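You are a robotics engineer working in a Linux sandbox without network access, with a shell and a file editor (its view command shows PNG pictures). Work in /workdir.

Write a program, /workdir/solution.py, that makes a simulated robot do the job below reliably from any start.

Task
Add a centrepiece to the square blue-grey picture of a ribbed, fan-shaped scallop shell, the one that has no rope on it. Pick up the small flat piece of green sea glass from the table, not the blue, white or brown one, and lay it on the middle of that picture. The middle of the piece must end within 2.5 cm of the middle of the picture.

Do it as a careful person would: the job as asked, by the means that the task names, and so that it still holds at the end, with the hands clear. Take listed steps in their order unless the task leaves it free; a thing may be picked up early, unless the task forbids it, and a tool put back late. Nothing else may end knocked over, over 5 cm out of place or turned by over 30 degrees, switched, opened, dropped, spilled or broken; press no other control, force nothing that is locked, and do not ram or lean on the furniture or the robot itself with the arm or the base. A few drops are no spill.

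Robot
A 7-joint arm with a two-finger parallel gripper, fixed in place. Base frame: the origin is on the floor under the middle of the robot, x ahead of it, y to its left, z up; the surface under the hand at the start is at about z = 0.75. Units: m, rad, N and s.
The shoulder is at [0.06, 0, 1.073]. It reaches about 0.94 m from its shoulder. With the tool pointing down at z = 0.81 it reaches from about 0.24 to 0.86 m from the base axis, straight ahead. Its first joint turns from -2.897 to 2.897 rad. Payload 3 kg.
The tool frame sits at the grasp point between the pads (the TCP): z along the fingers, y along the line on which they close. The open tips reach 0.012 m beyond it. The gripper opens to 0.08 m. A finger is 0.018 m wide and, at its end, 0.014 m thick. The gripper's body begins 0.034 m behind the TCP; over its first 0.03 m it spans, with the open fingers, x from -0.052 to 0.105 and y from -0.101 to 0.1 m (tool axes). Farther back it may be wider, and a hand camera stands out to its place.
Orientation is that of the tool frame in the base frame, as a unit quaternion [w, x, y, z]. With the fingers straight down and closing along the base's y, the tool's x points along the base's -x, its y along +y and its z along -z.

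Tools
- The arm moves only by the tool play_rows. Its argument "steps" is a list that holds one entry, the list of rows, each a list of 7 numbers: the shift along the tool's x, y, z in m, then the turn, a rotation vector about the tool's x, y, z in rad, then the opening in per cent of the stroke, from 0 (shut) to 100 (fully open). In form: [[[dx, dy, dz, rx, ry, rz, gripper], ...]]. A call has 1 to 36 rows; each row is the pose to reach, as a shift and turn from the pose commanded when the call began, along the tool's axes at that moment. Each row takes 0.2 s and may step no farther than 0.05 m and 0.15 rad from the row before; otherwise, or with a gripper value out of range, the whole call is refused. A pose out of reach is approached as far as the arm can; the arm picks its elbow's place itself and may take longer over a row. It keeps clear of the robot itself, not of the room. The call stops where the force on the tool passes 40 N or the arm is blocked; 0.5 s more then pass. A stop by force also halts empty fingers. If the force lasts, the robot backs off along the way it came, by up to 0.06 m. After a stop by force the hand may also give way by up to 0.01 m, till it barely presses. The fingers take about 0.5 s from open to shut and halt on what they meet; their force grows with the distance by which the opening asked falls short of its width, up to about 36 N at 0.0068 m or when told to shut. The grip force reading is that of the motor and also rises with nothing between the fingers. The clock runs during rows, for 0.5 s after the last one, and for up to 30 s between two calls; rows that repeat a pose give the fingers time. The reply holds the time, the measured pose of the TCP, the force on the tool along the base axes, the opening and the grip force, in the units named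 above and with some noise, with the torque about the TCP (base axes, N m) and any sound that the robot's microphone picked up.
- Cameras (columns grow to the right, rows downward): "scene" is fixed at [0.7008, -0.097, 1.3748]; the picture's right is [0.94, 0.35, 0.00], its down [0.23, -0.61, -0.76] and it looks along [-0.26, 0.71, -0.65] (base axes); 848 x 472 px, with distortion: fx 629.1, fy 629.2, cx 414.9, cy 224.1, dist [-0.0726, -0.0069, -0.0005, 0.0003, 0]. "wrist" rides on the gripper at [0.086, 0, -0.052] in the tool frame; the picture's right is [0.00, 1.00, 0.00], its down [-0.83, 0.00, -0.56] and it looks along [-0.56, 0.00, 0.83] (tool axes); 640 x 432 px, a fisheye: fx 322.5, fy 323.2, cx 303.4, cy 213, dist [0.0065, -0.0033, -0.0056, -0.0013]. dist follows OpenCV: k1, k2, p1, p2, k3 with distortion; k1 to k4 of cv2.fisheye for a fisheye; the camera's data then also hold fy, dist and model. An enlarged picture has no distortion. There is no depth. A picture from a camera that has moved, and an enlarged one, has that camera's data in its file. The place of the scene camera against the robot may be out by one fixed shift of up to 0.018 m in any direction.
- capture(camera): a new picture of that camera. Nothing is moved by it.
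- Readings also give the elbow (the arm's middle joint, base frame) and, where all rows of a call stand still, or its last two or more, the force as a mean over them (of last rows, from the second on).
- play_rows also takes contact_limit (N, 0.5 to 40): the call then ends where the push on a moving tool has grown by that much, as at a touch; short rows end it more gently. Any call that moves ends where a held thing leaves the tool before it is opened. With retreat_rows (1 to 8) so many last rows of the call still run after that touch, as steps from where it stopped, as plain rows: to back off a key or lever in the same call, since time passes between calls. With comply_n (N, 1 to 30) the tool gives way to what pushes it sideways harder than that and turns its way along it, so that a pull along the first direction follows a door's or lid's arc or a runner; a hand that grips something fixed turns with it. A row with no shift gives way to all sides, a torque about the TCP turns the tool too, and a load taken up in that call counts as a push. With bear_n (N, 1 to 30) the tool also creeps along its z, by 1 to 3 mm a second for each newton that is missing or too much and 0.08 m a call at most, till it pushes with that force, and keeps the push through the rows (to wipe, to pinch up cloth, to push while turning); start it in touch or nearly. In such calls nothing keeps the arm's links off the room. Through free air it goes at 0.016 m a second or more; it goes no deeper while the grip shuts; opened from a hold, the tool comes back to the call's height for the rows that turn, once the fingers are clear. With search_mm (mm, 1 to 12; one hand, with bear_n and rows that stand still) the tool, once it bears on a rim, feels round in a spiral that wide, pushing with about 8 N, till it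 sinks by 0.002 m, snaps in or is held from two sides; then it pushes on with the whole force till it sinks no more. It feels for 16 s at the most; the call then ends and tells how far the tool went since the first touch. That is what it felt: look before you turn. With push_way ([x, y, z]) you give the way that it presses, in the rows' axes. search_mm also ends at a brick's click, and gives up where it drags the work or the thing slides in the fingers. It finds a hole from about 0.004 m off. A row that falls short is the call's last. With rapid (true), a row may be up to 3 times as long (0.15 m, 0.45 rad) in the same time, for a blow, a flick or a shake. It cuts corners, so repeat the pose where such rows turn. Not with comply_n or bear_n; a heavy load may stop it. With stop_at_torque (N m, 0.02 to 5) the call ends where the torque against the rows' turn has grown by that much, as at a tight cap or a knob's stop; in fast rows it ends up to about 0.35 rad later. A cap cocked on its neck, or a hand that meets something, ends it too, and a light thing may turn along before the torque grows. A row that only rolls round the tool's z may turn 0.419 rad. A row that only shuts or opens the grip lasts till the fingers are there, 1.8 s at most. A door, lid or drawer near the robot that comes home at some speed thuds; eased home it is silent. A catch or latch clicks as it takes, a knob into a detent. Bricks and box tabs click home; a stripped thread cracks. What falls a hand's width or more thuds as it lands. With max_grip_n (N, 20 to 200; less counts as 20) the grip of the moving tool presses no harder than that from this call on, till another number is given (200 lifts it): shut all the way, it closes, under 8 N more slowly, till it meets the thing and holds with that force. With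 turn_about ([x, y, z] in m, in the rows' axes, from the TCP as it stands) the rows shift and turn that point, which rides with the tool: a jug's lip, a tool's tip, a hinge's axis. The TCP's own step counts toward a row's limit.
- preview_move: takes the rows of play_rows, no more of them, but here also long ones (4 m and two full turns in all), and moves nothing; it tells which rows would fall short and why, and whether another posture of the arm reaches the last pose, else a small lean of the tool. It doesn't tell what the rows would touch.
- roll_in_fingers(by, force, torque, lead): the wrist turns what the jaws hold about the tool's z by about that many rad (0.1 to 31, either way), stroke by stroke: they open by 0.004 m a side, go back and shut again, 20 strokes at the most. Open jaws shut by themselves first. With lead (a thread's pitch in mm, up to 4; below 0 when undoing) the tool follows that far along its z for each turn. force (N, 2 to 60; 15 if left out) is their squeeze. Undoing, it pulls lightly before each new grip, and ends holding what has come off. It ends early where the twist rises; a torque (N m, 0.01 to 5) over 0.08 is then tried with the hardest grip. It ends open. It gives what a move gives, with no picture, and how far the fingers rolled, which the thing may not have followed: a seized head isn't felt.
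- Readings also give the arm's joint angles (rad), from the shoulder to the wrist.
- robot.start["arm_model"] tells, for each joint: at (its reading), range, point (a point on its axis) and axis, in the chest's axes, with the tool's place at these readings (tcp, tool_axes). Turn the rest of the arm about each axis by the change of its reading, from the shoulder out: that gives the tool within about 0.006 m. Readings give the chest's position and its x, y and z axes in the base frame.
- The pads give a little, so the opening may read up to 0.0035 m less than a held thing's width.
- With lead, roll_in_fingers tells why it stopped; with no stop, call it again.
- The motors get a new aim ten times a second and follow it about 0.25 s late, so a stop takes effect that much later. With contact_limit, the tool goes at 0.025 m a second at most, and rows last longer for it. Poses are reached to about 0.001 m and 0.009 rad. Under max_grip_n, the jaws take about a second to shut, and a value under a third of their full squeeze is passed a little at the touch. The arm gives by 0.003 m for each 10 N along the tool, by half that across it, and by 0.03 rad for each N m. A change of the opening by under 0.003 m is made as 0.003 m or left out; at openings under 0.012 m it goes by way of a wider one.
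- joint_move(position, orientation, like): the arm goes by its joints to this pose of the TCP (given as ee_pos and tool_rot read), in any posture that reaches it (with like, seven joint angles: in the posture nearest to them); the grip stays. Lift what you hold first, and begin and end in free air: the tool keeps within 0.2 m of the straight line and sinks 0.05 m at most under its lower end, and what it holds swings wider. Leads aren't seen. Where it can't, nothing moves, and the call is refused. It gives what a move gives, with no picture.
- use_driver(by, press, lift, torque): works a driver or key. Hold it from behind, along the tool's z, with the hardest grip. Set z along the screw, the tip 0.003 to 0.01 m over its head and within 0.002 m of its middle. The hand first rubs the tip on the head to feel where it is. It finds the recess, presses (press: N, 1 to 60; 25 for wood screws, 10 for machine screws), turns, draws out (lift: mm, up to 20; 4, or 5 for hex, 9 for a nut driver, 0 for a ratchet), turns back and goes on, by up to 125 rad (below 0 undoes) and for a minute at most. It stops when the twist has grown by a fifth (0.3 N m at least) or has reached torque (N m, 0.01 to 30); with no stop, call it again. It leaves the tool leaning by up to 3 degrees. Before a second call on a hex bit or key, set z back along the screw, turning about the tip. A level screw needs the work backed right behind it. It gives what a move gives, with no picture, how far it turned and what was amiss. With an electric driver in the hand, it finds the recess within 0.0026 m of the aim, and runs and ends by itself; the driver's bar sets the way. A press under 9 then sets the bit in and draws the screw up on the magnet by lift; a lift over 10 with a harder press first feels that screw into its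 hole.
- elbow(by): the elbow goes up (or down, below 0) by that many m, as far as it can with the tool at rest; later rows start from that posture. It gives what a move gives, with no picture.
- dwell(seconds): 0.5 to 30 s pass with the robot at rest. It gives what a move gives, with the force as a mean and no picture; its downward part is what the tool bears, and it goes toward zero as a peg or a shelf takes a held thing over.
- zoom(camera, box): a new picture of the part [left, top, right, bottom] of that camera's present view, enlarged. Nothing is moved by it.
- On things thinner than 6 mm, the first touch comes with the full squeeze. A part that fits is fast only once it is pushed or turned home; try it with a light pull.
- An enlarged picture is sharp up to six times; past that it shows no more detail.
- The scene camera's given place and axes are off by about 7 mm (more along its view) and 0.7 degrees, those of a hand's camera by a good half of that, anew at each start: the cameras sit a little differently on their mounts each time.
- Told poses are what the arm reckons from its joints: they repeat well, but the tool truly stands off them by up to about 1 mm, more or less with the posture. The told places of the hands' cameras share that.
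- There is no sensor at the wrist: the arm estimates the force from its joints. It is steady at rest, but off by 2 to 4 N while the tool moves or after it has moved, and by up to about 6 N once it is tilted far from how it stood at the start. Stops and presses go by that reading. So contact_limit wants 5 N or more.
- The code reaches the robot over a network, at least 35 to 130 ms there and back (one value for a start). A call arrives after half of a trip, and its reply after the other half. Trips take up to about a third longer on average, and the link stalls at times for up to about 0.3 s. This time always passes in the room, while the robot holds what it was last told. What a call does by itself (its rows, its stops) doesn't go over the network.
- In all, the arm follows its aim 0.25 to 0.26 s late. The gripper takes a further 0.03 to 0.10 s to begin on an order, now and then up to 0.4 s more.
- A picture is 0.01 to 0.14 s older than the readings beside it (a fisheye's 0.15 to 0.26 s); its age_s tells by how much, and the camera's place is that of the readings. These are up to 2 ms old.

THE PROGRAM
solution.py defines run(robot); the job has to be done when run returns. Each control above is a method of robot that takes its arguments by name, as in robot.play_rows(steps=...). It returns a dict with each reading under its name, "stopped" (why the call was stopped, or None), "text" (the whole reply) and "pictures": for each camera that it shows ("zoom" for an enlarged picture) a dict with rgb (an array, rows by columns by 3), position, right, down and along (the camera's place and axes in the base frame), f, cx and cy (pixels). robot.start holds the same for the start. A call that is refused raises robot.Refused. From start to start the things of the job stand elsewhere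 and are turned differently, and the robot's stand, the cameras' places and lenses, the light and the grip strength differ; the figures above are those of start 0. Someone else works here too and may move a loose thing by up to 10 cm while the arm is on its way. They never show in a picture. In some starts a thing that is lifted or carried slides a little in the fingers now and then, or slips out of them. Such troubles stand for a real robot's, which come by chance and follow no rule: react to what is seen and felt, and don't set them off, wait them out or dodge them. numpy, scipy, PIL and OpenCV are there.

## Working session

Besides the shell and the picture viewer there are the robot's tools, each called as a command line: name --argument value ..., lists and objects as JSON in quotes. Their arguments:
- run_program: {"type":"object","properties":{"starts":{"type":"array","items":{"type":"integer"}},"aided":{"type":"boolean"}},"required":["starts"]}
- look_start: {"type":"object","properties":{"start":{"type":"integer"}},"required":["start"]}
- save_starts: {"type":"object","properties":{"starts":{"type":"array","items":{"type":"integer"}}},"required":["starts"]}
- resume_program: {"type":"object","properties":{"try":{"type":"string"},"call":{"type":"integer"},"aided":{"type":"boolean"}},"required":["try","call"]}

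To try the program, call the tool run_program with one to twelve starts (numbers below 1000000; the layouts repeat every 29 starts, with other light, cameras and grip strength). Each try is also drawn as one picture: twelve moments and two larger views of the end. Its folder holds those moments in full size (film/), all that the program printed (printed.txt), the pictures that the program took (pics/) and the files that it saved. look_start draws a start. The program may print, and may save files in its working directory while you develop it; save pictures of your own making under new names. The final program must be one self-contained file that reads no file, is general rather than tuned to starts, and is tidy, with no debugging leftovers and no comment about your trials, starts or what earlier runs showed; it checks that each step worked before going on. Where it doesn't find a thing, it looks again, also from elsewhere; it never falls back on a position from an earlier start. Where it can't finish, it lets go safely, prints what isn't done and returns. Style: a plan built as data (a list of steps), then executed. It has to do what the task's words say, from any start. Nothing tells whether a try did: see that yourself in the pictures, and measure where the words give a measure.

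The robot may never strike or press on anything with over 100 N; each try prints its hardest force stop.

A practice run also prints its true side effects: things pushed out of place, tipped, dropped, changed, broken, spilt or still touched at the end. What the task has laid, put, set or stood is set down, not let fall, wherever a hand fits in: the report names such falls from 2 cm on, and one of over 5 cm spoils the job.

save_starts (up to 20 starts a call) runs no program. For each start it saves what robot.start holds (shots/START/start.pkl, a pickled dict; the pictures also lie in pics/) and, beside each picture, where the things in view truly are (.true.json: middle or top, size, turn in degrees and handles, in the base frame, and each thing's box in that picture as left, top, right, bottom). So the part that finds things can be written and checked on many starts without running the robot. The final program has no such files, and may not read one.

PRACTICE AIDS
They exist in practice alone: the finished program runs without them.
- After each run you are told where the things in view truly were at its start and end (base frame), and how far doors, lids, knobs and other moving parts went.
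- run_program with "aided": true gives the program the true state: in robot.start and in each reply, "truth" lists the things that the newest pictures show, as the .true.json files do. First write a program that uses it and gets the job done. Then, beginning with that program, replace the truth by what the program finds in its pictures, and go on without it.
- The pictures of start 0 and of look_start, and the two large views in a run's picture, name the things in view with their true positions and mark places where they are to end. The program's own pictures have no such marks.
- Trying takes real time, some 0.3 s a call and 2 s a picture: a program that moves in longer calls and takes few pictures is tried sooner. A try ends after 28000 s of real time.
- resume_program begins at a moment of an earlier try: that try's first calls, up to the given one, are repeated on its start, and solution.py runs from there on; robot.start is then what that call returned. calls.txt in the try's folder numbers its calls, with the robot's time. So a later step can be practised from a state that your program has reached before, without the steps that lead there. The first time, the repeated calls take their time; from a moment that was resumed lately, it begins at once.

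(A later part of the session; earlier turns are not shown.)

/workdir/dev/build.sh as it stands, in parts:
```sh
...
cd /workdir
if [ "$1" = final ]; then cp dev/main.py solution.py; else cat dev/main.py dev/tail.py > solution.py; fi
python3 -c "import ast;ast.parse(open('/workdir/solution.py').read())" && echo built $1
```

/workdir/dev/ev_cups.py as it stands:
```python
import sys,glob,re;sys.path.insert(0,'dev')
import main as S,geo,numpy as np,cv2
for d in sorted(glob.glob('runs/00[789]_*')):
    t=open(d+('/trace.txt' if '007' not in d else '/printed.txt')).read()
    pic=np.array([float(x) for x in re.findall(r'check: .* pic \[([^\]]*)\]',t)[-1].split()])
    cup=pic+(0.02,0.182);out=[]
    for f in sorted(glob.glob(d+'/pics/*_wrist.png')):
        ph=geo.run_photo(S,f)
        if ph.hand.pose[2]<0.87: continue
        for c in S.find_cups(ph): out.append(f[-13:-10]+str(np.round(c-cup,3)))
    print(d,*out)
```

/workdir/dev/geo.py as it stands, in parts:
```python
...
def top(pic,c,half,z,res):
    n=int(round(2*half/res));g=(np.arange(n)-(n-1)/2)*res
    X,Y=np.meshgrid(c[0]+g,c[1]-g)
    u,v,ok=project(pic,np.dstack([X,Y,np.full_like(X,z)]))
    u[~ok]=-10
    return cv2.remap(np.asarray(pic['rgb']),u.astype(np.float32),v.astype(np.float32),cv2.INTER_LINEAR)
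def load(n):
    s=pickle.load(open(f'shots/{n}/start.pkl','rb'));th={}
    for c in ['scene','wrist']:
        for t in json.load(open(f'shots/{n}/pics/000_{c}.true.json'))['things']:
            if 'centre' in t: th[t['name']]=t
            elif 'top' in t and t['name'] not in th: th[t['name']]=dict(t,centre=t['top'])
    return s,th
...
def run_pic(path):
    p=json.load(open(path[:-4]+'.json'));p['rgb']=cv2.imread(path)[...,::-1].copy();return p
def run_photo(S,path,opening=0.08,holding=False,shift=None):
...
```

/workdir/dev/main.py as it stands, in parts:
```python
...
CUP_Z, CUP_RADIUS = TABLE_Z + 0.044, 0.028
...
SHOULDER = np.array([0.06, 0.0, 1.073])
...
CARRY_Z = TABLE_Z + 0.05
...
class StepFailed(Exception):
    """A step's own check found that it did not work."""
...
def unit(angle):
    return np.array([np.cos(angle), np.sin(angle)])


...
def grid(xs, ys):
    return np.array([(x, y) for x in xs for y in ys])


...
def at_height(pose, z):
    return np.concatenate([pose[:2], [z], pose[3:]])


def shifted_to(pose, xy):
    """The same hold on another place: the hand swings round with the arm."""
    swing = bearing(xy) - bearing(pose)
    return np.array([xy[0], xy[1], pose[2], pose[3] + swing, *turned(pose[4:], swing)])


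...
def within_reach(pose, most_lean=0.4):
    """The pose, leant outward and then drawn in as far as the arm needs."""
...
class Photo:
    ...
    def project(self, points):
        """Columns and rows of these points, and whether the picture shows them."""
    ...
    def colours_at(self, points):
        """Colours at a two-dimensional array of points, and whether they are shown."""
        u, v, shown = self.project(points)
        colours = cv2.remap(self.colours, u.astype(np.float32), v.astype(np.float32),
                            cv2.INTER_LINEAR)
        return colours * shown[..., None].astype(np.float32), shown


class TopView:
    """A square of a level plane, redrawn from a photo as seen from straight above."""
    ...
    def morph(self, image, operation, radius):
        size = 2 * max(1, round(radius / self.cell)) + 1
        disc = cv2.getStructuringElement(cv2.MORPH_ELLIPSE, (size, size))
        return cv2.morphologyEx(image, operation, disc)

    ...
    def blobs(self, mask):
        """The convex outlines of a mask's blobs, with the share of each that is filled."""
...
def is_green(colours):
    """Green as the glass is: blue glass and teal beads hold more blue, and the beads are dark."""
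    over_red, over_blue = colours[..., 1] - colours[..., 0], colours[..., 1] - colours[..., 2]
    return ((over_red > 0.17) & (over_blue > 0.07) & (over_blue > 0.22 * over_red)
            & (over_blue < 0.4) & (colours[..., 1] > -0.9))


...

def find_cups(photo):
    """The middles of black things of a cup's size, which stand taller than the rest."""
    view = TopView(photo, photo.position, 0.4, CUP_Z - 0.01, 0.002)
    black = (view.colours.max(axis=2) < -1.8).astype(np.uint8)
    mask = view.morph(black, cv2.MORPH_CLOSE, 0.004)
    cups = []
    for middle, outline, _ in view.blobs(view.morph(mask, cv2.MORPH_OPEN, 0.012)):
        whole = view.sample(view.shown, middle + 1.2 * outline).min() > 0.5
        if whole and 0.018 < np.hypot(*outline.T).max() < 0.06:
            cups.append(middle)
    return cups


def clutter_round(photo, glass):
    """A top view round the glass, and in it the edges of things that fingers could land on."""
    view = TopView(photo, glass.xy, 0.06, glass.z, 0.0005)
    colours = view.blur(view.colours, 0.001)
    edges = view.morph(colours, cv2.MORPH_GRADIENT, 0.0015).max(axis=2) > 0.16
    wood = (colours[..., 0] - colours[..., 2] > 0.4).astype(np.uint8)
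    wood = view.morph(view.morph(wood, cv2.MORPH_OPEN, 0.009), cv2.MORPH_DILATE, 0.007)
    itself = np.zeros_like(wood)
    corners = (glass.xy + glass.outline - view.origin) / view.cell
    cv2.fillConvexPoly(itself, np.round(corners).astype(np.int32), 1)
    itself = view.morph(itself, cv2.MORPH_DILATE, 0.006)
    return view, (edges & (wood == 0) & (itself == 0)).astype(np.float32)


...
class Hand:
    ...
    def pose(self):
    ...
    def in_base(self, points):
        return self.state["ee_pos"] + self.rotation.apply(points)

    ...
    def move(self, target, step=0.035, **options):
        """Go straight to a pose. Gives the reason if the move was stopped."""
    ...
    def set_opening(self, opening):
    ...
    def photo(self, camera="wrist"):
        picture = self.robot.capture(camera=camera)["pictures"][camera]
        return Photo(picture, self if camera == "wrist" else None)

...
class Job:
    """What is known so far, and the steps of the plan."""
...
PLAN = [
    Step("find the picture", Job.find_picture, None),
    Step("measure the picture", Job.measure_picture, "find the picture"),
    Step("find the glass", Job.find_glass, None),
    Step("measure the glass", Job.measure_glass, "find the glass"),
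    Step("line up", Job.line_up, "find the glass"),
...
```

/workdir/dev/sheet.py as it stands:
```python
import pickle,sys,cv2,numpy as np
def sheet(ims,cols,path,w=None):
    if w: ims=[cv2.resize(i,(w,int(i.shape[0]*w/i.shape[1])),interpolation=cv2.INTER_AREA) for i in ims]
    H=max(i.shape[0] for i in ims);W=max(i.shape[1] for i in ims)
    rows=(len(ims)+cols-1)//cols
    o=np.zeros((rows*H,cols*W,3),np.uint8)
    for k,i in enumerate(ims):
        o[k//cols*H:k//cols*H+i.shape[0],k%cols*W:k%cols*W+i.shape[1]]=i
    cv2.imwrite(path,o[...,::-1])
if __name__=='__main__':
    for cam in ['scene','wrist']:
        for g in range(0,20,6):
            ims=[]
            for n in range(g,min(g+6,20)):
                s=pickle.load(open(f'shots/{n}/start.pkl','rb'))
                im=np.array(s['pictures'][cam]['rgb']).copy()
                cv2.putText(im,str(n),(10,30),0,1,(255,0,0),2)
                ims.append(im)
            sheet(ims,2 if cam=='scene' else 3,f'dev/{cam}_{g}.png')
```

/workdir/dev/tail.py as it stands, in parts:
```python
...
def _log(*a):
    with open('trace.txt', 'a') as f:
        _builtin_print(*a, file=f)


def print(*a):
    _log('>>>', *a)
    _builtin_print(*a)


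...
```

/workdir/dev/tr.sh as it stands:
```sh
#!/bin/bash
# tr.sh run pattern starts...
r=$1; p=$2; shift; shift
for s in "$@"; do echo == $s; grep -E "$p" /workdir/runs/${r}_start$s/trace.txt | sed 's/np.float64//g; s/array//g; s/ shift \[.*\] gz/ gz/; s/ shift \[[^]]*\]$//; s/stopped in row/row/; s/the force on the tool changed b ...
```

```bash
cd /workdir && python3 - <<'EOF'
s=open('dev/main.py').read()
old=s[s.index("def find_cups(photo):"):s.index("def clutter_round(photo, glass):")]
new='''def find_cups(photo):
    """The middles of black things of a cup's size, which stand taller than the rest."""
    view = TopView(photo, photo.position, 0.3, CUP_Z, 0.002)
    black = (view.colours.max(axis=2) < -1.8).astype(np.uint8)
    black = view.morph(view.morph(black, cv2.MORPH_CLOSE, 0.004), cv2.MORPH_OPEN, 0.012)
    return [middle for middle, outline, _ in view.blobs(black)
            if 0.018 < np.hypot(*outline.T).max() < 0.05]


'''
open('dev/main.py','w').write(s.replace(old,new))
EOF
python3 dev/ev_cups.py
```

```text
runs/007_start0 002[0.007 0.01 ] 012[ 0.003 -0.   ] 036[0.003 0.009] 039[0.007 0.007]
runs/008_start1 002[-0.006  0.   ] 005[ 0.    -0.014] 010[-0.007 -0.014] 012[-0.018 -0.011] 039[-0.008 -0.004]
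runs/008_start11 002[0.003 0.01 ] 005[ 0.013 -0.002] 010[-0.002  0.001] 012[-0.008  0.006] 036[-0.003  0.005]
runs/008_start12 003[0.006 0.005] 008[-0.144 -0.332] 039[0.003 0.004]
runs/008_start13 002[ 0.005 -0.001] 036[ 0.005 -0.   ] 039[-0.005  0.008]
runs/008_start14 002[ 0.003 -0.002] 005[ 0.014 -0.013] 007[-0.128 -0.337] 010[0.002 0.006] 012[-0.004 -0.002] 036[ 0.002 -0.005] 039[-0.004 -0.007]
runs/008_start9 002[0.012 0.012] 005[0.02  0.009] 039[0.009 0.013]
runs/009_start10 002[0.005 0.012] 007[-0.152 -0.337] 010[-0.443 -0.396] 029[-0.449 -0.371] 055[-0.    0.01] 058[-0.004  0.002]
runs/009_start34 003[-0.002  0.001] 005[ 0.006 -0.012] 008[-0.126 -0.343] 013[-0.009  0.001] 039[-0.003 -0.005] 041[-0.007 -0.005]
runs/009_start38 002[-0.001  0.006] 005[ 0.012 -0.005] 041[-0.002  0.001]
runs/009_start4 002[-0.005  0.001] 005[ 0.004 -0.009] 041[-0.006 -0.002]
runs/009_start40 002[0.013 0.014] 007[-0.136 -0.328] 010[-0.009  0.007] 012[0.004 0.009] 038[0.008 0.012]
runs/009_start41 002[ 0.005 -0.   ] 024[-0.009  0.007] 058[ 0.001 -0.   ]
runs/009_start42 002[0.007 0.013] 005[0.02  0.011] 039[0.006 0.01 ] 042[0.005 0.01 ]
runs/009_start43 003[-0.001  0.004] 005[ 0.008 -0.011] 010[-0.003  0.008] 013[-0.012  0.003] 024[-0.004  0.003] 026[-0.015  0.007] 058[-0.004 -0.001]
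```

```bash
cd /workdir && python3 - <<'EOF'
import sys;sys.path.insert(0,'dev')
import geo,numpy as np
import matplotlib
EOF
python3 - <<'EOF'
import sys;sys.path.insert(0,'/workdir/dev')
import os;os.chdir('/workdir')
import geo,numpy as np,cv2
ims=None
s,th=geo.load(0)
c0=np.array(th['scallop canvas']['centre'][:2])
im=geo.top(s['pictures']['scene'],(0.5,0.5),0.45,0.75,0.001).copy()
for n in range(20):
    s,th=geo.load(n)
    c=np.array(th['scallop canvas']['centre'][:2]);g=np.array(th['green sea glass']['centre'][:2])
    p=g-c+c0+(-0.02,0.015)
    u,v=int((p[0]-0.5)*1000+450),int((0.5-p[1])*1000+450)
    cv2.circle(im,(u,v),12,(255,0,0),2);cv2.putText(im,str(n),(u+10,v-10),0,0.5,(255,0,0),1)
    print(n,np.round(g-c,3),end='; ')
cv2.imwrite('dev/a.png',im[...,::-1])
EOF
```

```text
0 [-0.186  0.175]; 1 [-0.153  0.026]; 2 [-0.144  0.015]; 3 [-0.161  0.159]; 4 [-0.351 -0.118]; 5 [-0.192  0.164]; 6 [-0.198  0.008]; 7 [-0.156  0.029]; 8 [-0.156  0.23 ]; 9 [-0.229  0.145]; 10 [-0.305 -0.111]; 11 [-0.178  0.065]; 12 [-0.162  0.228]; 13 [-0.299 -0.128]; 14 [-0.133  0.179]; 15 [-0.173  0.067]; 16 [-0.101  0.134]; 17 [-0.209  0.175]; 18 [-0.288 -0.114]; 19 [-0.208  0.19 ]; Traceback (most recent call last):
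  File "<stdin>", line 3, in <module>
ModuleNotFoundError: No module named 'matplotlib'
```

View /workdir/dev/a.png

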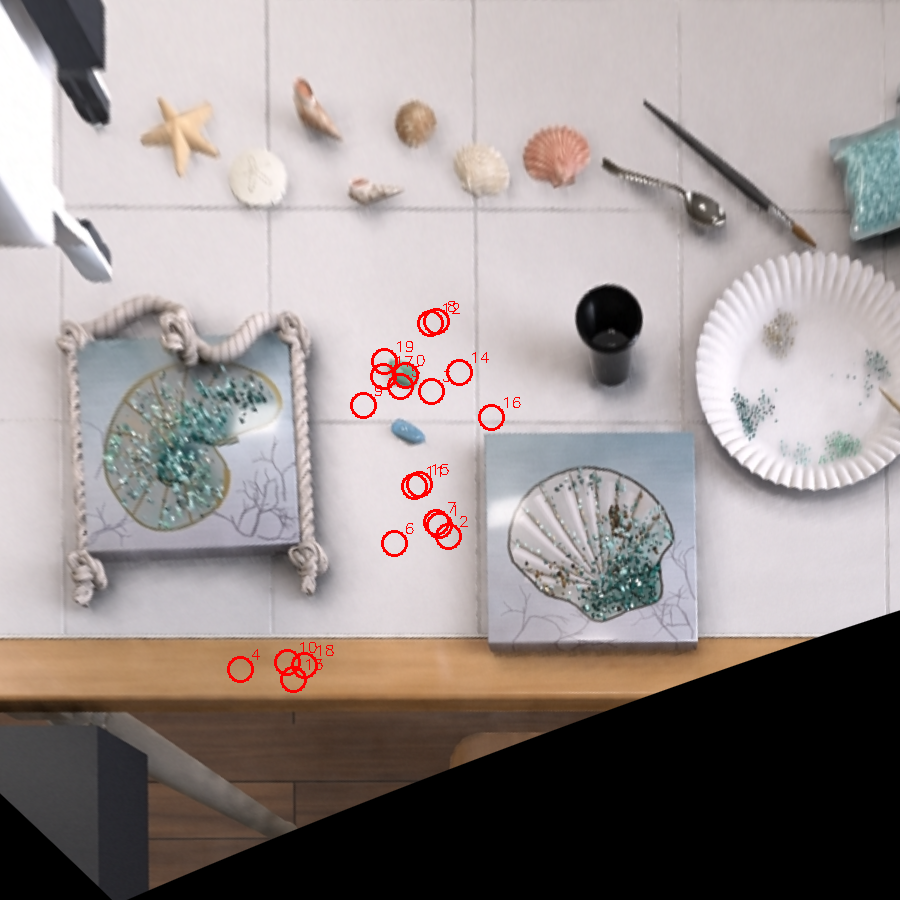

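```bash
cd /workdir && cat > dev/inject.py <<'EOF'


# ---- development: let go of the glass during the first carry, at a chosen place
def _inject():
    carry = Job.carry
    def faulty(job):
        hand = job.hand
        if getattr(job, "dropped", False):
            return carry(job)
        job.dropped = True
        rng = np.random.default_rng(int(abs(job.work_area[0]) * 1e6) + SEED)
        kind = KINDS[rng.integers(len(KINDS))]
        start, pic = hand.pose[:2], job.picture_xy
        if kind == "edge":
            way = np.linspace(start, pic, 400)
            out = np.abs(way - pic).max(axis=1) - 0.102
            xy = way[np.argmin(np.abs(out - rng.uniform(-0.004, 0.022)))]
        elif kind == "beads":
            xy = pic + (0.03, -0.045) + rng.uniform(-0.02, 0.02, 2)
        elif kind == "blue":
            xy = pic + (-0.181, 0.116) + rng.uniform(0.005, 0.028) * unit(rng.uniform(0, 7))
        elif kind == "canvas":
            xy = pic + rng.uniform(-0.09, 0.0, 2) * (1, rng.choice([-1, 1]))
        elif kind == "cup":
            xy = pic + (0.02, 0.182) + rng.uniform(0.055, 0.075) * unit(rng.uniform(2.6, 4.2))
        elif kind == "rope":
            xy = pic + (-0.391, 0.075) + (rng.uniform(0.13, 0.15), rng.uniform(-0.12, 0.12))
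        elif kind == "far":
            xy = SHOULDER[:2] + rng.uniform(0.80, 0.84) * unit(rng.uniform(0.9, 1.1))
        hand.move(at_height(hand.pose, CARRY_Z), step=0.015)
        hand.move(within_reach(shifted_to(hand.pose, xy)), step=0.025)
        hand.set_opening(0.032)
        hand.set_opening(0)
        _log("INJECT", kind, xy, xy - pic)
        job.glass_xy = hand.pose[:2]
        raise StepFailed("injected drop: " + kind)
    PLAN[6] = PLAN[6]._replace(action=faulty)
_inject()
EOF
cat > dev/build.sh <<'EOF'
#!/bin/bash
cd /workdir
if [ "$1" = final ]; then cp dev/main.py solution.py
elif [ "$1" = inject ]; then (cat dev/main.py; echo; echo "KINDS = '$2'.split(','); SEED = ${3:-0}"; cat dev/inject.py dev/tail.py) > solution.py
else cat dev/main.py dev/tail.py > solution.py; fi
python3 -c "import ast;ast.parse(open('/workdir/solution.py').read())" && echo built $@
EOF
dev/build.sh inject edge
```

```text
built inject edge
```

run_program --starts '[2,3,6,16,18,19]'

```text
start 2: the program ran to its end; ended at 135 s after 86 calls; force stops 0; side effects: none; picture: runs/010_start2/film.png
truly, at the start (base frame, m): green sea glass middle [0.468, 0.45, 0.753], turned -134.0 degrees; scallop canvas top [0.612, 0.435, 0.767], turned -180.0 degrees; blue sea glass middle [0.431, 0.55, 0.753], turned -180.0 degrees; nautilus picture middle [0.221, 0.509, 0.761], turned -177.0 degrees; scallop canvas middle [0.612, 0.435, 0.761], turned -180.0 degrees; hanging rope middle [0.288, 0.622, 0.772]; rope knot middle [0.227, 0.609, 0.78], turned 180.0 degrees
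truly, at the end (base frame, m): green sea glass middle [0.503, 0.481, 0.758], turned -97.0 degrees; scallop canvas top [0.612, 0.435, 0.767], turned -180.0 degrees; scallop canvas middle [0.612, 0.435, 0.761], turned -180.0 degrees; blue sea glass middle [0.431, 0.55, 0.753], turned -180.0 degrees; black cup middle [0.632, 0.617, 0.772], turned -180.0 degrees; hanging rope middle [0.288, 0.622, 0.772]; nautilus picture middle [0.221, 0.509, 0.761], turned -177.0 degrees; rope knot middle [0.227, 0.609, 0.78], turned 180.0 degrees
line up: the glass no longer lies where it was measured
carry: injected drop: edge
measure the glass: no green glass shows where it was expected
measure the glass: no green glass shows where it was expected
find the glass: the green sea glass was not found
Not done: the green sea glass is not known to lie on the middle of the scallop picture. Steps left: find the glass, measure the glass, line up, grip, carry, set down, check.

start 3: the program ran to its end; ended at 106 s after 69 calls; force stops 0; side effects: none; picture: runs/010_start3/film.png
truly, at the start (base frame, m): green sea glass middle [0.451, 0.543, 0.753], turned 155.0 degrees; scallop canvas top [0.612, 0.384, 0.767], turned -180.0 degrees; rope knot middle [0.227, 0.559, 0.78], turned 180.0 degrees; hanging rope middle [0.179, 0.603, 0.76]; nautilus picture middle [0.221, 0.459, 0.761], turned -177.0 degrees; hanging rope middle [0.288, 0.572, 0.772]; brown sea glass middle [0.064, 0.726, 0.753], turned -39.0 degrees; sand dollar middle [0.285, 0.75, 0.754], turned 180.0 degrees; dried starfish middle [0.207, 0.794, 0.755], turned -170.0 degrees; white sea glass middle [0.129, 0.814, 0.753], turned -86.0 degrees; blue sea glass middle [0.431, 0.5, 0.753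], turned 180.0 degrees
truly, at the end (base frame, m): green sea glass middle [0.611, 0.383, 0.772], turned -82.0 degrees; scallop canvas top [0.612, 0.384, 0.767], turned -180.0 degrees; scallop canvas middle [0.612, 0.384, 0.761], turned -180.0 degrees; black cup middle [0.632, 0.566, 0.772], turned 180.0 degrees; blue sea glass middle [0.431, 0.5, 0.753], turned 180.0 degrees; paper plate middle [0.831, 0.548, 0.758], turned 180.0 degrees; teaspoon middle [0.685, 0.735, 0.757], turned -30.0 degrees; hanging rope middle [0.288, 0.572, 0.772]; white scallop shell middle [0.505, 0.76, 0.756], turned 150.0 degrees; pink scallop shell middle [0.58, 0.774, 0.756], turned -165.0 degrees; black brush middle [0.752, 0.755, 0.755], turned -41.0 degrees; bamboo skewer middle [1.0, 0.429, 0.762], turned -124.0 degrees; nautilus picture middle [0.221, 0.459, 0.761], turned -177.0 degrees; rope knot middle [0.227, 0.559, 0.78], turned 180.0 degrees; crushed glass jar middle [1.008, 0.583, 0.809], turned -172.0 degrees
line up: the glass no longer lies where it was measured
carry: injected drop: edge
Done: the green sea glass lies 0.1 cm from the middle of the scallop picture.

start 6: the program ran to its end; ended at 103 s after 69 calls; force stops 0; side effects: none; picture: runs/010_start6/film.png
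truly, at the start (base frame, m): green sea glass middle [0.414, 0.393, 0.753], turned -145.0 degrees; scallop canvas top [0.612, 0.385, 0.767], turned -180.0 degrees; scallop canvas middle [0.612, 0.385, 0.761], turned -180.0 degrees; blue sea glass middle [0.431, 0.5, 0.753], turned -180.0 degrees
truly, at the end (base frame, m): green sea glass middle [0.609, 0.385, 0.772], turned -154.0 degrees; scallop canvas top [0.612, 0.385, 0.767], turned -180.0 degrees; scallop canvas middle [0.612, 0.385, 0.761], turned -180.0 degrees; black cup middle [0.632, 0.567, 0.772], turned -180.0 degrees; blue sea glass middle [0.431, 0.5, 0.753], turned -180.0 degrees; paper plate middle [0.831, 0.548, 0.758], turned -180.0 degrees; teaspoon middle [0.685, 0.735, 0.757], turned -30.0 degrees; hanging rope middle [0.288, 0.572, 0.772]; bamboo skewer middle [1.0, 0.43, 0.762], turned -124.0 degrees; black brush middle [0.752, 0.755, 0.755], turned -41.0 degrees; pink scallop shell middle [0.58, 0.775, 0.756], turned -165.0 degrees; white scallop shell middle [0.505, 0.76, 0.756], turned 150.0 degrees; nautilus picture middle [0.221, 0.459, 0.761], turned -177.0 degrees; auger shell middle [0.402, 0.734, 0.757], turned -160.0 degrees; crushed glass jar lid middle [1.007, 0.583, 0.865], turned -172.0 degrees; crushed glass jar middle [1.007, 0.583, 0.809], turned -172.0 degrees
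carry: injected drop: edge
line up: the glass no longer lies where it was measured
Done: the green sea glass lies 0.2 cm from the middle of the scallop picture.

start 16: the program ran to its end; ended at 82 s after 56 calls; force stops 0; side effects: none; picture: runs/010_start16/film.png
truly, at the start (base frame, m): green sea glass middle [0.511, 0.569, 0.753], turned 164.0 degrees; scallop canvas top [0.612, 0.435, 0.767], turned -180.0 degrees; scallop canvas middle [0.612, 0.435, 0.761], turned -180.0 degrees; blue sea glass middle [0.431, 0.55, 0.753], turned -180.0 degrees; nautilus picture middle [0.221, 0.509, 0.761], turned -177.0 degrees
truly, at the end (base frame, m): green sea glass middle [0.613, 0.436, 0.772], turned -40.0 degrees; scallop canvas top [0.612, 0.435, 0.767], turned -180.0 degrees; scallop canvas middle [0.612, 0.435, 0.761], turned -180.0 degrees; black cup middle [0.632, 0.617, 0.772], turned -180.0 degrees; blue sea glass middle [0.431, 0.55, 0.753], turned -180.0 degrees; paper plate middle [0.831, 0.598, 0.758], turned -180.0 degrees; teaspoon middle [0.685, 0.785, 0.757], turned -30.0 degrees; white scallop shell middle [0.505, 0.81, 0.756], turned 150.0 degrees; pink scallop shell middle [0.58, 0.825, 0.756], turned -165.0 degrees; black brush middle [0.752, 0.805, 0.755], turned -41.0 degrees; bamboo skewer middle [1.0, 0.48, 0.762], turned -124.0 degrees; nautilus picture middle [0.221, 0.509, 0.761], turned -177.0 degrees; crushed glass jar lid middle [1.007, 0.633, 0.865], turned -172.0 degrees; crushed glass jar middle [1.007, 0.633, 0.809], turned -172.0 degrees
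carry: injected drop: edge
Done: the green sea glass lies 0.2 cm from the middle of the scallop picture.

start 18: the program ran to its end; ended at 149 s after 101 calls; force stops 0; side effects: none; picture: runs/010_start18/film.png
truly, at the start (base frame, m): green sea glass middle [0.324, 0.321, 0.753], turned -40.0 degrees; scallop canvas top [0.612, 0.435, 0.767], turned -180.0 degrees
truly, at the end (base frame, m): green sea glass middle [0.611, 0.435, 0.772], turned -107.0 degrees; scallop canvas top [0.612, 0.435, 0.767], turned -180.0 degrees; scallop canvas middle [0.612, 0.435, 0.761], turned -180.0 degrees; black cup middle [0.632, 0.617, 0.772], turned -180.0 degrees; blue sea glass middle [0.431, 0.55, 0.753], turned -180.0 degrees; paper plate middle [0.831, 0.598, 0.758], turned -180.0 degrees; teaspoon middle [0.685, 0.785, 0.757], turned -30.0 degrees; hanging rope middle [0.288, 0.622, 0.772]; bamboo skewer middle [1.0, 0.48, 0.762], turned -124.0 degrees; black brush middle [0.752, 0.805, 0.755], turned -41.0 degrees; pink scallop shell middle [0.58, 0.825, 0.756], turned -165.0 degrees; white scallop shell middle [0.505, 0.81, 0.756], turned 150.0 degrees; nautilus picture middle [0.221, 0.509, 0.761], turned -177.0 degrees; auger shell middle [0.402, 0.784, 0.757], turned -160.0 degrees; crushed glass jar lid middle [1.007, 0.633, 0.865], turned -172.0 degrees; crushed glass jar middle [1.007, 0.633, 0.809], turned -172.0 degrees
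line up: the glass no longer lies where it was measured
carry: injected drop: edge
grip: the fingers met something before they were down
grip: the fingers met something before they were down
Done: the green sea glass lies 0.2 cm from the middle of the scallop picture.

start 19: the program ran to its end; ended at 109 s after 69 calls; force stops 0; side effects: none; picture: runs/010_start19/film.png
truly, at the start (base frame, m): green sea glass middle [0.454, 0.575, 0.753], turned 94.0 degrees; scallop canvas top [0.662, 0.385, 0.767], turned -180.0 degrees
truly, at the end (base frame, m): green sea glass middle [0.664, 0.384, 0.772], turned 52.0 degrees; scallop canvas top [0.664, 0.384, 0.767], turned -179.0 degrees; scallop canvas middle [0.664, 0.384, 0.761], turned -179.0 degrees; black cup middle [0.682, 0.567, 0.772], turned -180.0 degrees; blue sea glass middle [0.481, 0.5, 0.753], turned -180.0 degrees; paper plate middle [0.881, 0.548, 0.758], turned -180.0 degrees; teaspoon middle [0.735, 0.735, 0.757], turned -30.0 degrees; hanging rope middle [0.338, 0.572, 0.772]; white scallop shell middle [0.555, 0.76, 0.756], turned 150.0 degrees; pink scallop shell middle [0.63, 0.775, 0.756], turned -165.0 degrees; black brush middle [0.802, 0.755, 0.755], turned -41.0 degrees; bamboo skewer middle [1.05, 0.43, 0.762], turned -124.0 degrees; nautilus picture middle [0.271, 0.459, 0.761], turned -177.0 degrees; auger shell middle [0.452, 0.734, 0.757], turned -160.0 degrees; rope knot middle [0.277, 0.559, 0.78], turned 180.0 degrees; crushed glass jar lid middle [1.057, 0.583, 0.865], turned -172.0 degrees
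line up: the glass no longer lies where it was measured
carry: injected drop: edge
Done: the green sea glass lies 0.1 cm from the middle of the scallop picture.
```

```bash
cd /workdir && dev/tr.sh 010 'INJ|triang|play.*row|grasp|>>>|glass:|grip' 2 18 6 | cut -c1-170; ls runs/010_start2/pics/*wrist.png | xargs -n1 basename | tr '\n' ' '; grep -n capture runs/010_start2/calls.txt | tr '\n' ' '
```

```text
== 2
[9.8s cpu 0.2] find the glass: pose [ 0.6152  0.4443  0.9099  2.1785 -0.0009 -0.0018] open 0.0800 pic [0.6123 0.4347] glass [0.4757 0.447 ]
   triangulate [0.4693 0.4508 0.7525] miss 0.0001 [([0.4694, 0.4507]), ([0.469 , 0.4506])]
[15.8s cpu 0.3] measure the glass: pose [ 0.4695  0.4511  0.8902  0.3336 -0.0003  0.002 ] open 0.0800 pic [0.6123 0.4347] glass [0.4692 0.4506] gz 0.7530 misfit 0.16 cups
   grasp twist, lean, aside, opening [0.32   0.     0.     0.0323]
>>> line up: the glass no longer lies where it was measured
[25.7s cpu 0.3] find the glass: pose [0.4633 0.4558 0.9496 0.845  0.     0.    ] open 0.0796 pic [0.6123 0.4347] glass [0.4301 0.4973]
   triangulate [0.43   0.4973 0.7524] miss 0.0001 [([0.4297, 0.4971]), ([0.4301, 0.4971])]
[31.2s cpu 0.3] measure the glass: pose [0.4298 0.4971 0.89   2.0288 0.0028 0.0006] open 0.0796 pic [0.6123 0.4347] glass [0.4299 0.4971] gz 0.7530 misfit 0.13 cups [[0.6
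   grasp twist, lean, aside, opening [-0.4     0.      0.      0.0325]
   play 15 {'contact_limit': 6} -> row 9: touch z 0.7624 F [ 2.  -0.3 -0.9]
[45.2s cpu 0.0] grip: pose [ 0.4296  0.4971  0.7624  0.5341  0.0025 -0.0014] open 0.0180 pic [0.6123 0.4347] glass [0.4291 0.497 ]
INJECT edge [0.513  0.4686] [-0.0994  0.034 ]
>>> carry: injected drop: edge
[56.1s cpu 0.2] find the glass: pose [0.5135 0.4676 0.9496 0.7993 0.0048 0.0042] open 0.0800 pic [0.6123 0.4347] glass [0.5058 0.4837]
[61.5s cpu 0.2] measure the glass: pose [ 0.5063  0.4828  0.8898  1.9262 -0.0023 -0.0033] open 0.0800 pic [0.6123 0.4347] glass [0.5058 0.4837] gz 0.7530 misfit 0.13 cups
>>> measure the glass: no green glass shows where it was expected
[65.5s cpu 0.2] find the glass: pose [0.5053 0.4841 0.9504 0.8297 0.     0.    ] open 0.0800 pic [0.6123 0.4347] glass [0.5045 0.4834]
[71.2s cpu 0.2] measure the glass: pose [ 0.5055  0.4831  0.8899  1.9262  0.0044 -0.0006] open 0.0800 pic [0.6123 0.4347] glass [0.5045 0.4834] gz 0.7530 misfit 0.13 cups
>>> measure the glass: no green glass shows where it was expected
[134.6s cpu 4.0] find the glass: pose [ 0.5145  0.3854  1.0306 -0.6941  0.0032  0.0031] open 0.0800 pic [0.6123 0.4347] glass [0.5045 0.4834]
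>>> find the glass: the green sea glass was not found
>>> Not done: the green sea glass is not known to lie on the middle of the scallop picture. Steps left: find the glass, measure the glass, line up, grip, carry, set down,
== 18
[11.1s cpu 0.1] find the glass: pose [0.6165 0.4356 0.9104 2.1624 0.0001 0.0045] open 0.0799 pic [0.6121 0.4333] glass [0.3068 0.3285]
   triangulate [0.3234 0.3221 0.752 ] miss 0.0001 [([0.3235, 0.3216]), ([0.3231, 0.322 ])]
[18.0s cpu 0.3] measure the glass: pose [ 0.3239  0.322   0.8908  0.3822 -0.0035 -0.0027] open 0.0799 pic [0.6121 0.4333] glass [0.3234 0.3218] gz 0.7530 misfit 0.27 cups
   grasp twist, lean, aside, opening [ 1.68   -0.      0.      0.0322]
>>> line up: the glass no longer lies where it was measured
[32.8s cpu 0.2] find the glass: pose [ 0.3609  0.3501  0.9498  0.8557 -0.0017  0.0036] open 0.0797 pic [0.6121 0.4333] glass [0.3959 0.3771]
   triangulate [0.396  0.3775 0.752 ] miss 0.0002 [([0.3955, 0.3772]), ([0.3962, 0.3772])]
[38.7s cpu 0.3] measure the glass: pose [ 0.3955  0.3775  0.8902  1.9434  0.0005 -0.0028] open 0.0797 pic [0.6121 0.4333] glass [0.3958 0.3772] gz 0.7530 misfit 0.16 cups
   grasp twist, lean, aside, opening [ 1.6   -0.     0.     0.032]
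   play 15 {'contact_limit': 6} -> row 9: touch z 0.7623 F [ 0.7 -0.4  0. ]
[51.2s cpu 0.0] grip: pose [ 0.3955  0.3772  0.7623  2.4393  0.0019 -0.0007] open 0.0182 pic [0.6121 0.4333] glass [0.3951 0.3773]
INJECT edge [0.4975 0.4036] [-0.1145 -0.0297]
>>> carry: injected drop: edge
[64.0s cpu 0.3] find the glass: pose [0.4976 0.4039 0.9501 0.741  0.0034 0.0078] open 0.0795 pic [0.6121 0.4333] glass [0.4828 0.4047]
   triangulate [0.483  0.4046 0.7528] miss 0.0000 [([0.4829, 0.4046]), ([0.4831, 0.4046])]
[69.6s cpu 0.3] measure the glass: pose [0.4822 0.4044 0.8903 1.8574 0.0024 0.0032] open 0.0795 pic [0.6121 0.4333] glass [0.483  0.4045] gz 0.7530 misfit 0.15 cups [[0.6
   grasp twist, lean, aside, opening [0.88   0.     0.     0.0329]
   play 8 {'contact_limit': 6} -> row 7: touch z 0.7792 F [-0.9 -0.2  2.8]
   play 13 {'contact_limit': 6} -> row 4: touch z 0.7792 F [-0.2 -0.1  0.7]
   play 22 {'contact_limit': 6} -> row 6: touch z 0.7793 F [-1.  -0.5  0.7]
[78.7s cpu 0.0] grip: pose [ 0.4834  0.4042  0.7793  1.6443 -0.0001  0.0028] open 0.0322 pic [0.6121 0.4333] glass [0.4827 0.4047]
>>> grip: the fingers met something before they were down
[85.1s cpu 0.2] find the glass: pose [ 0.4825  0.4053  0.9502  0.7644 -0.0011 -0.0026] open 0.0799 pic [0.6121 0.4333] glass [0.483  0.4035]
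   triangulate [0.4832 0.4043 0.7529] miss 0.0001 [([0.4831, 0.4043]), ([0.4832, 0.4043])]
[90.9s cpu 0.3] measure the glass: pose [ 0.4827  0.4041  0.8905  1.8718 -0.0024 -0.0032] open 0.0799 pic [0.6121 0.4333] glass [0.4832 0.4044] gz 0.7530 misfit 0.14 cups
   grasp twist, lean, aside, opening [0.16   0.     0.     0.0373]
   play 8 {'contact_limit': 6} -> row 7: touch z 0.7794 F [-0.1 -0.9  0.2]
   play 14 {'contact_limit': 6} -> row 4: touch z 0.7793 F [ 0.3 -0.3  0.8]
   play 22 {'contact_limit': 6} -> row 6: touch z 0.7791 F [ 0.  -1.7  1.7]
[101.3s cpu 0.0] grip: pose [ 0.483   0.4042  0.7791  0.9201  0.0054 -0.0018] open 0.0367 pic [0.6121 0.4333] glass [0.4825 0.4049]
>>> grip: the fingers met something before they were down
[106.3s cpu 0.2] find the glass: pose [ 0.483   0.4044  0.9498  0.7599 -0.0007  0.0019] open 0.0799 pic [0.6121 0.4333] glass [0.483 0.404]
   triangulate [0.483  0.4044 0.7525] miss 0.0002 [([0.4828, 0.4045]), ([0.483, 0.404])]
[111.9s cpu 0.2] measure the glass: pose [0.4827 0.4046 0.89   1.8618 0.0024 0.0032] open 0.0799 pic [0.6121 0.4333] glass [0.4829 0.4042] gz 0.7530 misfit 0.14 cups [[0.
   grasp twist, lean, aside, opening [-1.2     0.      0.      0.0421]
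   play 15 {'contact_limit': 6} -> row 9: touch z 0.7622 F [-0.4 -1.2  0.8]
[127.4s cpu 0.0] grip: pose [ 0.4827  0.4043  0.7624 -0.4376 -0.0039  0.0009] open 0.0290 pic [0.6121 0.4333] glass [0.4834 0.4049]
   play 15 {'contact_limit': 6} -> row 9: touch z 0.7828 F [ 0.6 -0.4  1.3]
   triangulate [0.6118 0.4354 0.7714] miss 0.0000 [([0.6216, 0.4368]), ([0.6093, 0.4449])]
>>> Done: the green sea glass lies 0.2 cm from the middle of the scallop picture.
== 6
[10.7s cpu 0.1] find the glass: pose [ 0.616   0.3836  0.9102  2.106   0.005  -0.0074] open 0.0800 pic [0.6122 0.383 ] glass [0.4188 0.3865]
   triangulate [0.4148 0.3922 0.7534] miss 0.0000 [([0.4148, 0.3923]), ([0.415 , 0.3923])]
[17.2s cpu 0.3] measure the glass: pose [ 0.4147  0.3923  0.8902  0.3375 -0.0056 -0.003 ] open 0.0800 pic [0.6122 0.383 ] glass [0.4149 0.3923] gz 0.7530 misfit 0.17 cups
   grasp twist, lean, aside, opening [0.24   0.     0.     0.0322]
   play 15 {'contact_limit': 6} -> row 11: touch z 0.7617 F [-0.4  0.7  2.3]
[31.1s cpu 0.0] grip: pose [ 0.4153  0.3929  0.7617  1.075  -0.0004 -0.0072] open 0.0180 pic [0.6122 0.383 ] glass [0.4154 0.3939]
INJECT edge [0.4898 0.3891] [-0.1224  0.0062]
>>> carry: injected drop: edge
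[42.0s cpu 0.3] find the glass: pose [ 0.4899  0.3891  0.9499  0.7365 -0.0014  0.0037] open 0.0800 pic [0.6122 0.383 ] glass [0.4878 0.3886]
   triangulate [0.488  0.3893 0.7534] miss 0.0002 [([0.488 , 0.3892]), ([0.488 , 0.3897])]
[48.1s cpu 0.3] measure the glass: pose [0.4883 0.3887 0.8899 1.839  0.     0.    ] open 0.0800 pic [0.6122 0.383 ] glass [0.488  0.3895] gz 0.7530 misfit 0.14 cups [[0.6
   grasp twist, lean, aside, opening [0.24   0.     0.     0.0324]
>>> line up: the glass no longer lies where it was measured
[59.1s cpu 0.2] find the glass: pose [0.4469 0.37   0.9501 0.767  0.0067 0.0048] open 0.0800 pic [0.6122 0.383 ] glass [0.3999 0.3463]
   triangulate [0.3998 0.3469 0.7536] miss 0.0001 [([0.4   , 0.3468]), ([0.3998, 0.3472])]
[64.9s cpu 0.2] measure the glass: pose [ 0.3997  0.347   0.89    1.8946 -0.004  -0.0021] open 0.0800 pic [0.6122 0.383 ] glass [0.3999 0.347 ] gz 0.7530 misfit 0.17 cups
   grasp twist, lean, aside, opening [0.24   0.     0.     0.0321]
   play 16 {'contact_limit': 6} -> row 11: touch z 0.7617 F [-1.5  0.7  1.4]
[79.2s cpu 0.0] grip: pose [ 0.4002  0.3478  0.7617  1.0383 -0.0062 -0.0012] open 0.0180 pic [0.6122 0.383 ] glass [0.4002 0.3484]
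   play 15 {'contact_limit': 6} -> row 11: touch z 0.7815 F [-1.7  0.6  1. ]
   triangulate [0.6103 0.3837 0.7733] miss 0.0001 [([0.6207, 0.3844]), ([0.6079, 0.3939])]
>>> Done: the green sea glass lies 0.2 cm from the middle of the scallop picture.
000_wrist.png 002_wrist.png 005_wrist.png 007_wrist.png 010_wrist.png 012_wrist.png 017_wrist.png 023_wrist.png 025_wrist.png 028_wrist.png 033_wrist.png 038_wrist.png 050_wrist.png 052_wrist.png 055_wrist.png 058_wrist.png 061_wrist.png 063_wrist.png 067_wrist.png 070_wrist.png 073_wrist.png 075_wrist.png 079_wrist.png 082_wrist.png 085_wrist.png 087_wrist.png 091_wrist.png 094_wrist.png 097_wrist.png 099_wrist.png 103_wrist.png 2:2 3.5 s capture 4:4 6.6 s capture 6:6 9.9 s capture 8:8 12.1 s capture 10:10 15.8 s capture 14:14 20.6 s capture 19:19 25.7 s capture 21:21 27.6 s capture 23:23 31.2 s capture 27:27 37.3 s capture 31:31 44.1 s capture 41:41 56.1 s capture 43:43 57.9 s capture 45:45 61.6 s capture 48:48 65.6 s capture 50:50 67.6 s capture 52:52 71.3 s capture 55:55 75.3 s capture 58:58 77.6 s capture 60:60 81.2 s capture 62:62 84.9 s capture 65:65 93.9 s capture 66:66 94.1 s capture 68:68 98.5 s capture 70:70 102.1 s capture 72:72 105.7 s capture 75:75 114.7 s capture 76:76 115.0 s capture 78:78 118.3 s capture 80:80 122.0 s capture 82:82 125.7 s capture 85:85 134.6 s capture 86:86 134.9 s capture 
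```

```bash
cd /workdir && python3 - <<'EOF'
import sys;sys.path.insert(0,'dev')
import geo,numpy as np,cv2,main as S
from sheet import sheet
ims=[]
for f in ['010_start2/pics/050','010_start2/pics/052','010_start2/pics/055','010_start2/pics/061','010_start2/pics/063','010_start18/pics/052']:
    import glob,os
    p='runs/'+f+'_wrist.png'
    if not os.path.exists(p): p=sorted(glob.glob('runs/010_start18/pics/05*_wrist.png'))[1]
    pic=geo.run_pic(p)
    c=(0.503,0.481) if 'start2' in f else (0.483,0.404)
    ims.append(geo.top(pic,c,0.05,0.756,0.00025))
sheet(ims,3,'dev/a.png')
EOF
```

```text
(no output)
```

View /workdir/dev/a.png

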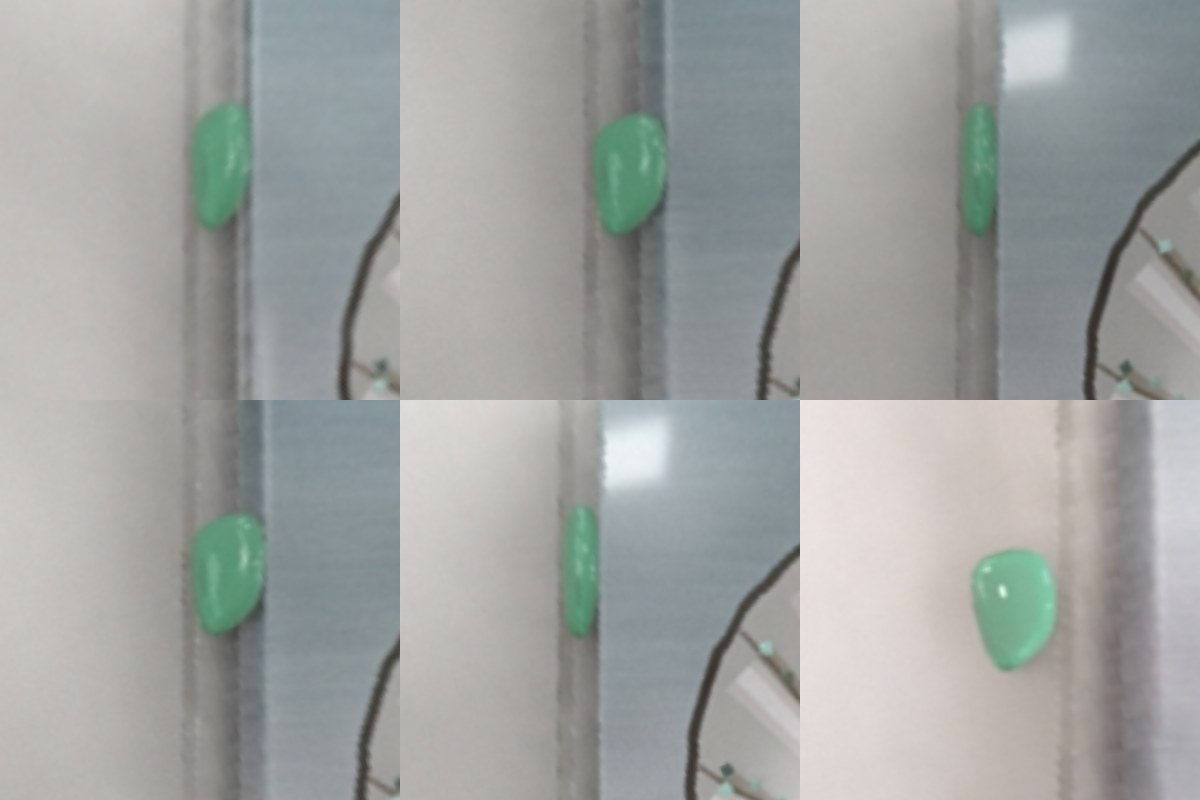

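```bash
cd /workdir && cat > dev/ev_between.py <<'EOF'
import sys,glob,re;sys.path.insert(0,'dev')
import main as S,geo,numpy as np,cv2
from sheet import sheet
ims=[]
for d in sorted(glob.glob(sys.argv[1])):
    t=open(d+'/trace.txt').read()
    sh=np.array([float(x) for x in re.findall(r'shift \[([^\]]*)\]',t)[-1].split()]);out=[]
    for f in sorted(glob.glob(d+'/pics/*_wrist.png')):
        ph=geo.run_photo(S,f,shift=sh);ph.fingers=None;h=ph.hand
        if h.pose[2]>0.83: continue
        across = S.grid(np.linspace(-0.014, 0.014, 15), np.linspace(-0.007, 0.007, 8))
        pts=h.in_base(np.c_[across, np.full(len(across), S.TIP - 0.004)])
        fr=S.is_green(ph.colours_at(pts[None])[0]).mean()
        out.append('%s z%.3f:%.2f'%(f[-13:-10],h.pose[2],fr))
        if len(ims)<12:
            im=ph.data['rgb'].copy();u,v,_=ph.project(pts)
            for a,b in zip(u,v): im[int(b),int(a)]=(255,0,0)
            ims.append(im[200:432,170:450])
    print(d[5:],*out)
sheet(ims,4,'dev/a.png',320)
EOF
python3 dev/ev_between.py 'runs/009_*'
```

```text
009_start10 018 z0.801:0.09 034 z0.801:0.00 039 z0.763:0.90 045 z0.825:0.93
009_start34 018 z0.801:0.00 023 z0.763:0.77 029 z0.824:0.88
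009_start38 017 z0.801:0.00 022 z0.763:0.87 029 z0.801:0.89
009_start4 017 z0.801:0.00 022 z0.763:0.83 029 z0.801:0.92
009_start40 017 z0.801:0.00 022 z0.763:0.90 028 z0.826:0.78
009_start41 017 z0.800:0.00 033 z0.801:0.00 038 z0.763:0.93 045 z0.802:0.95
009_start42 017 z0.801:0.00 022 z0.763:0.89 029 z0.824:0.94
009_start43 018 z0.801:0.00 034 z0.803:0.13 039 z0.766:0.96 045 z0.802:0.94
```

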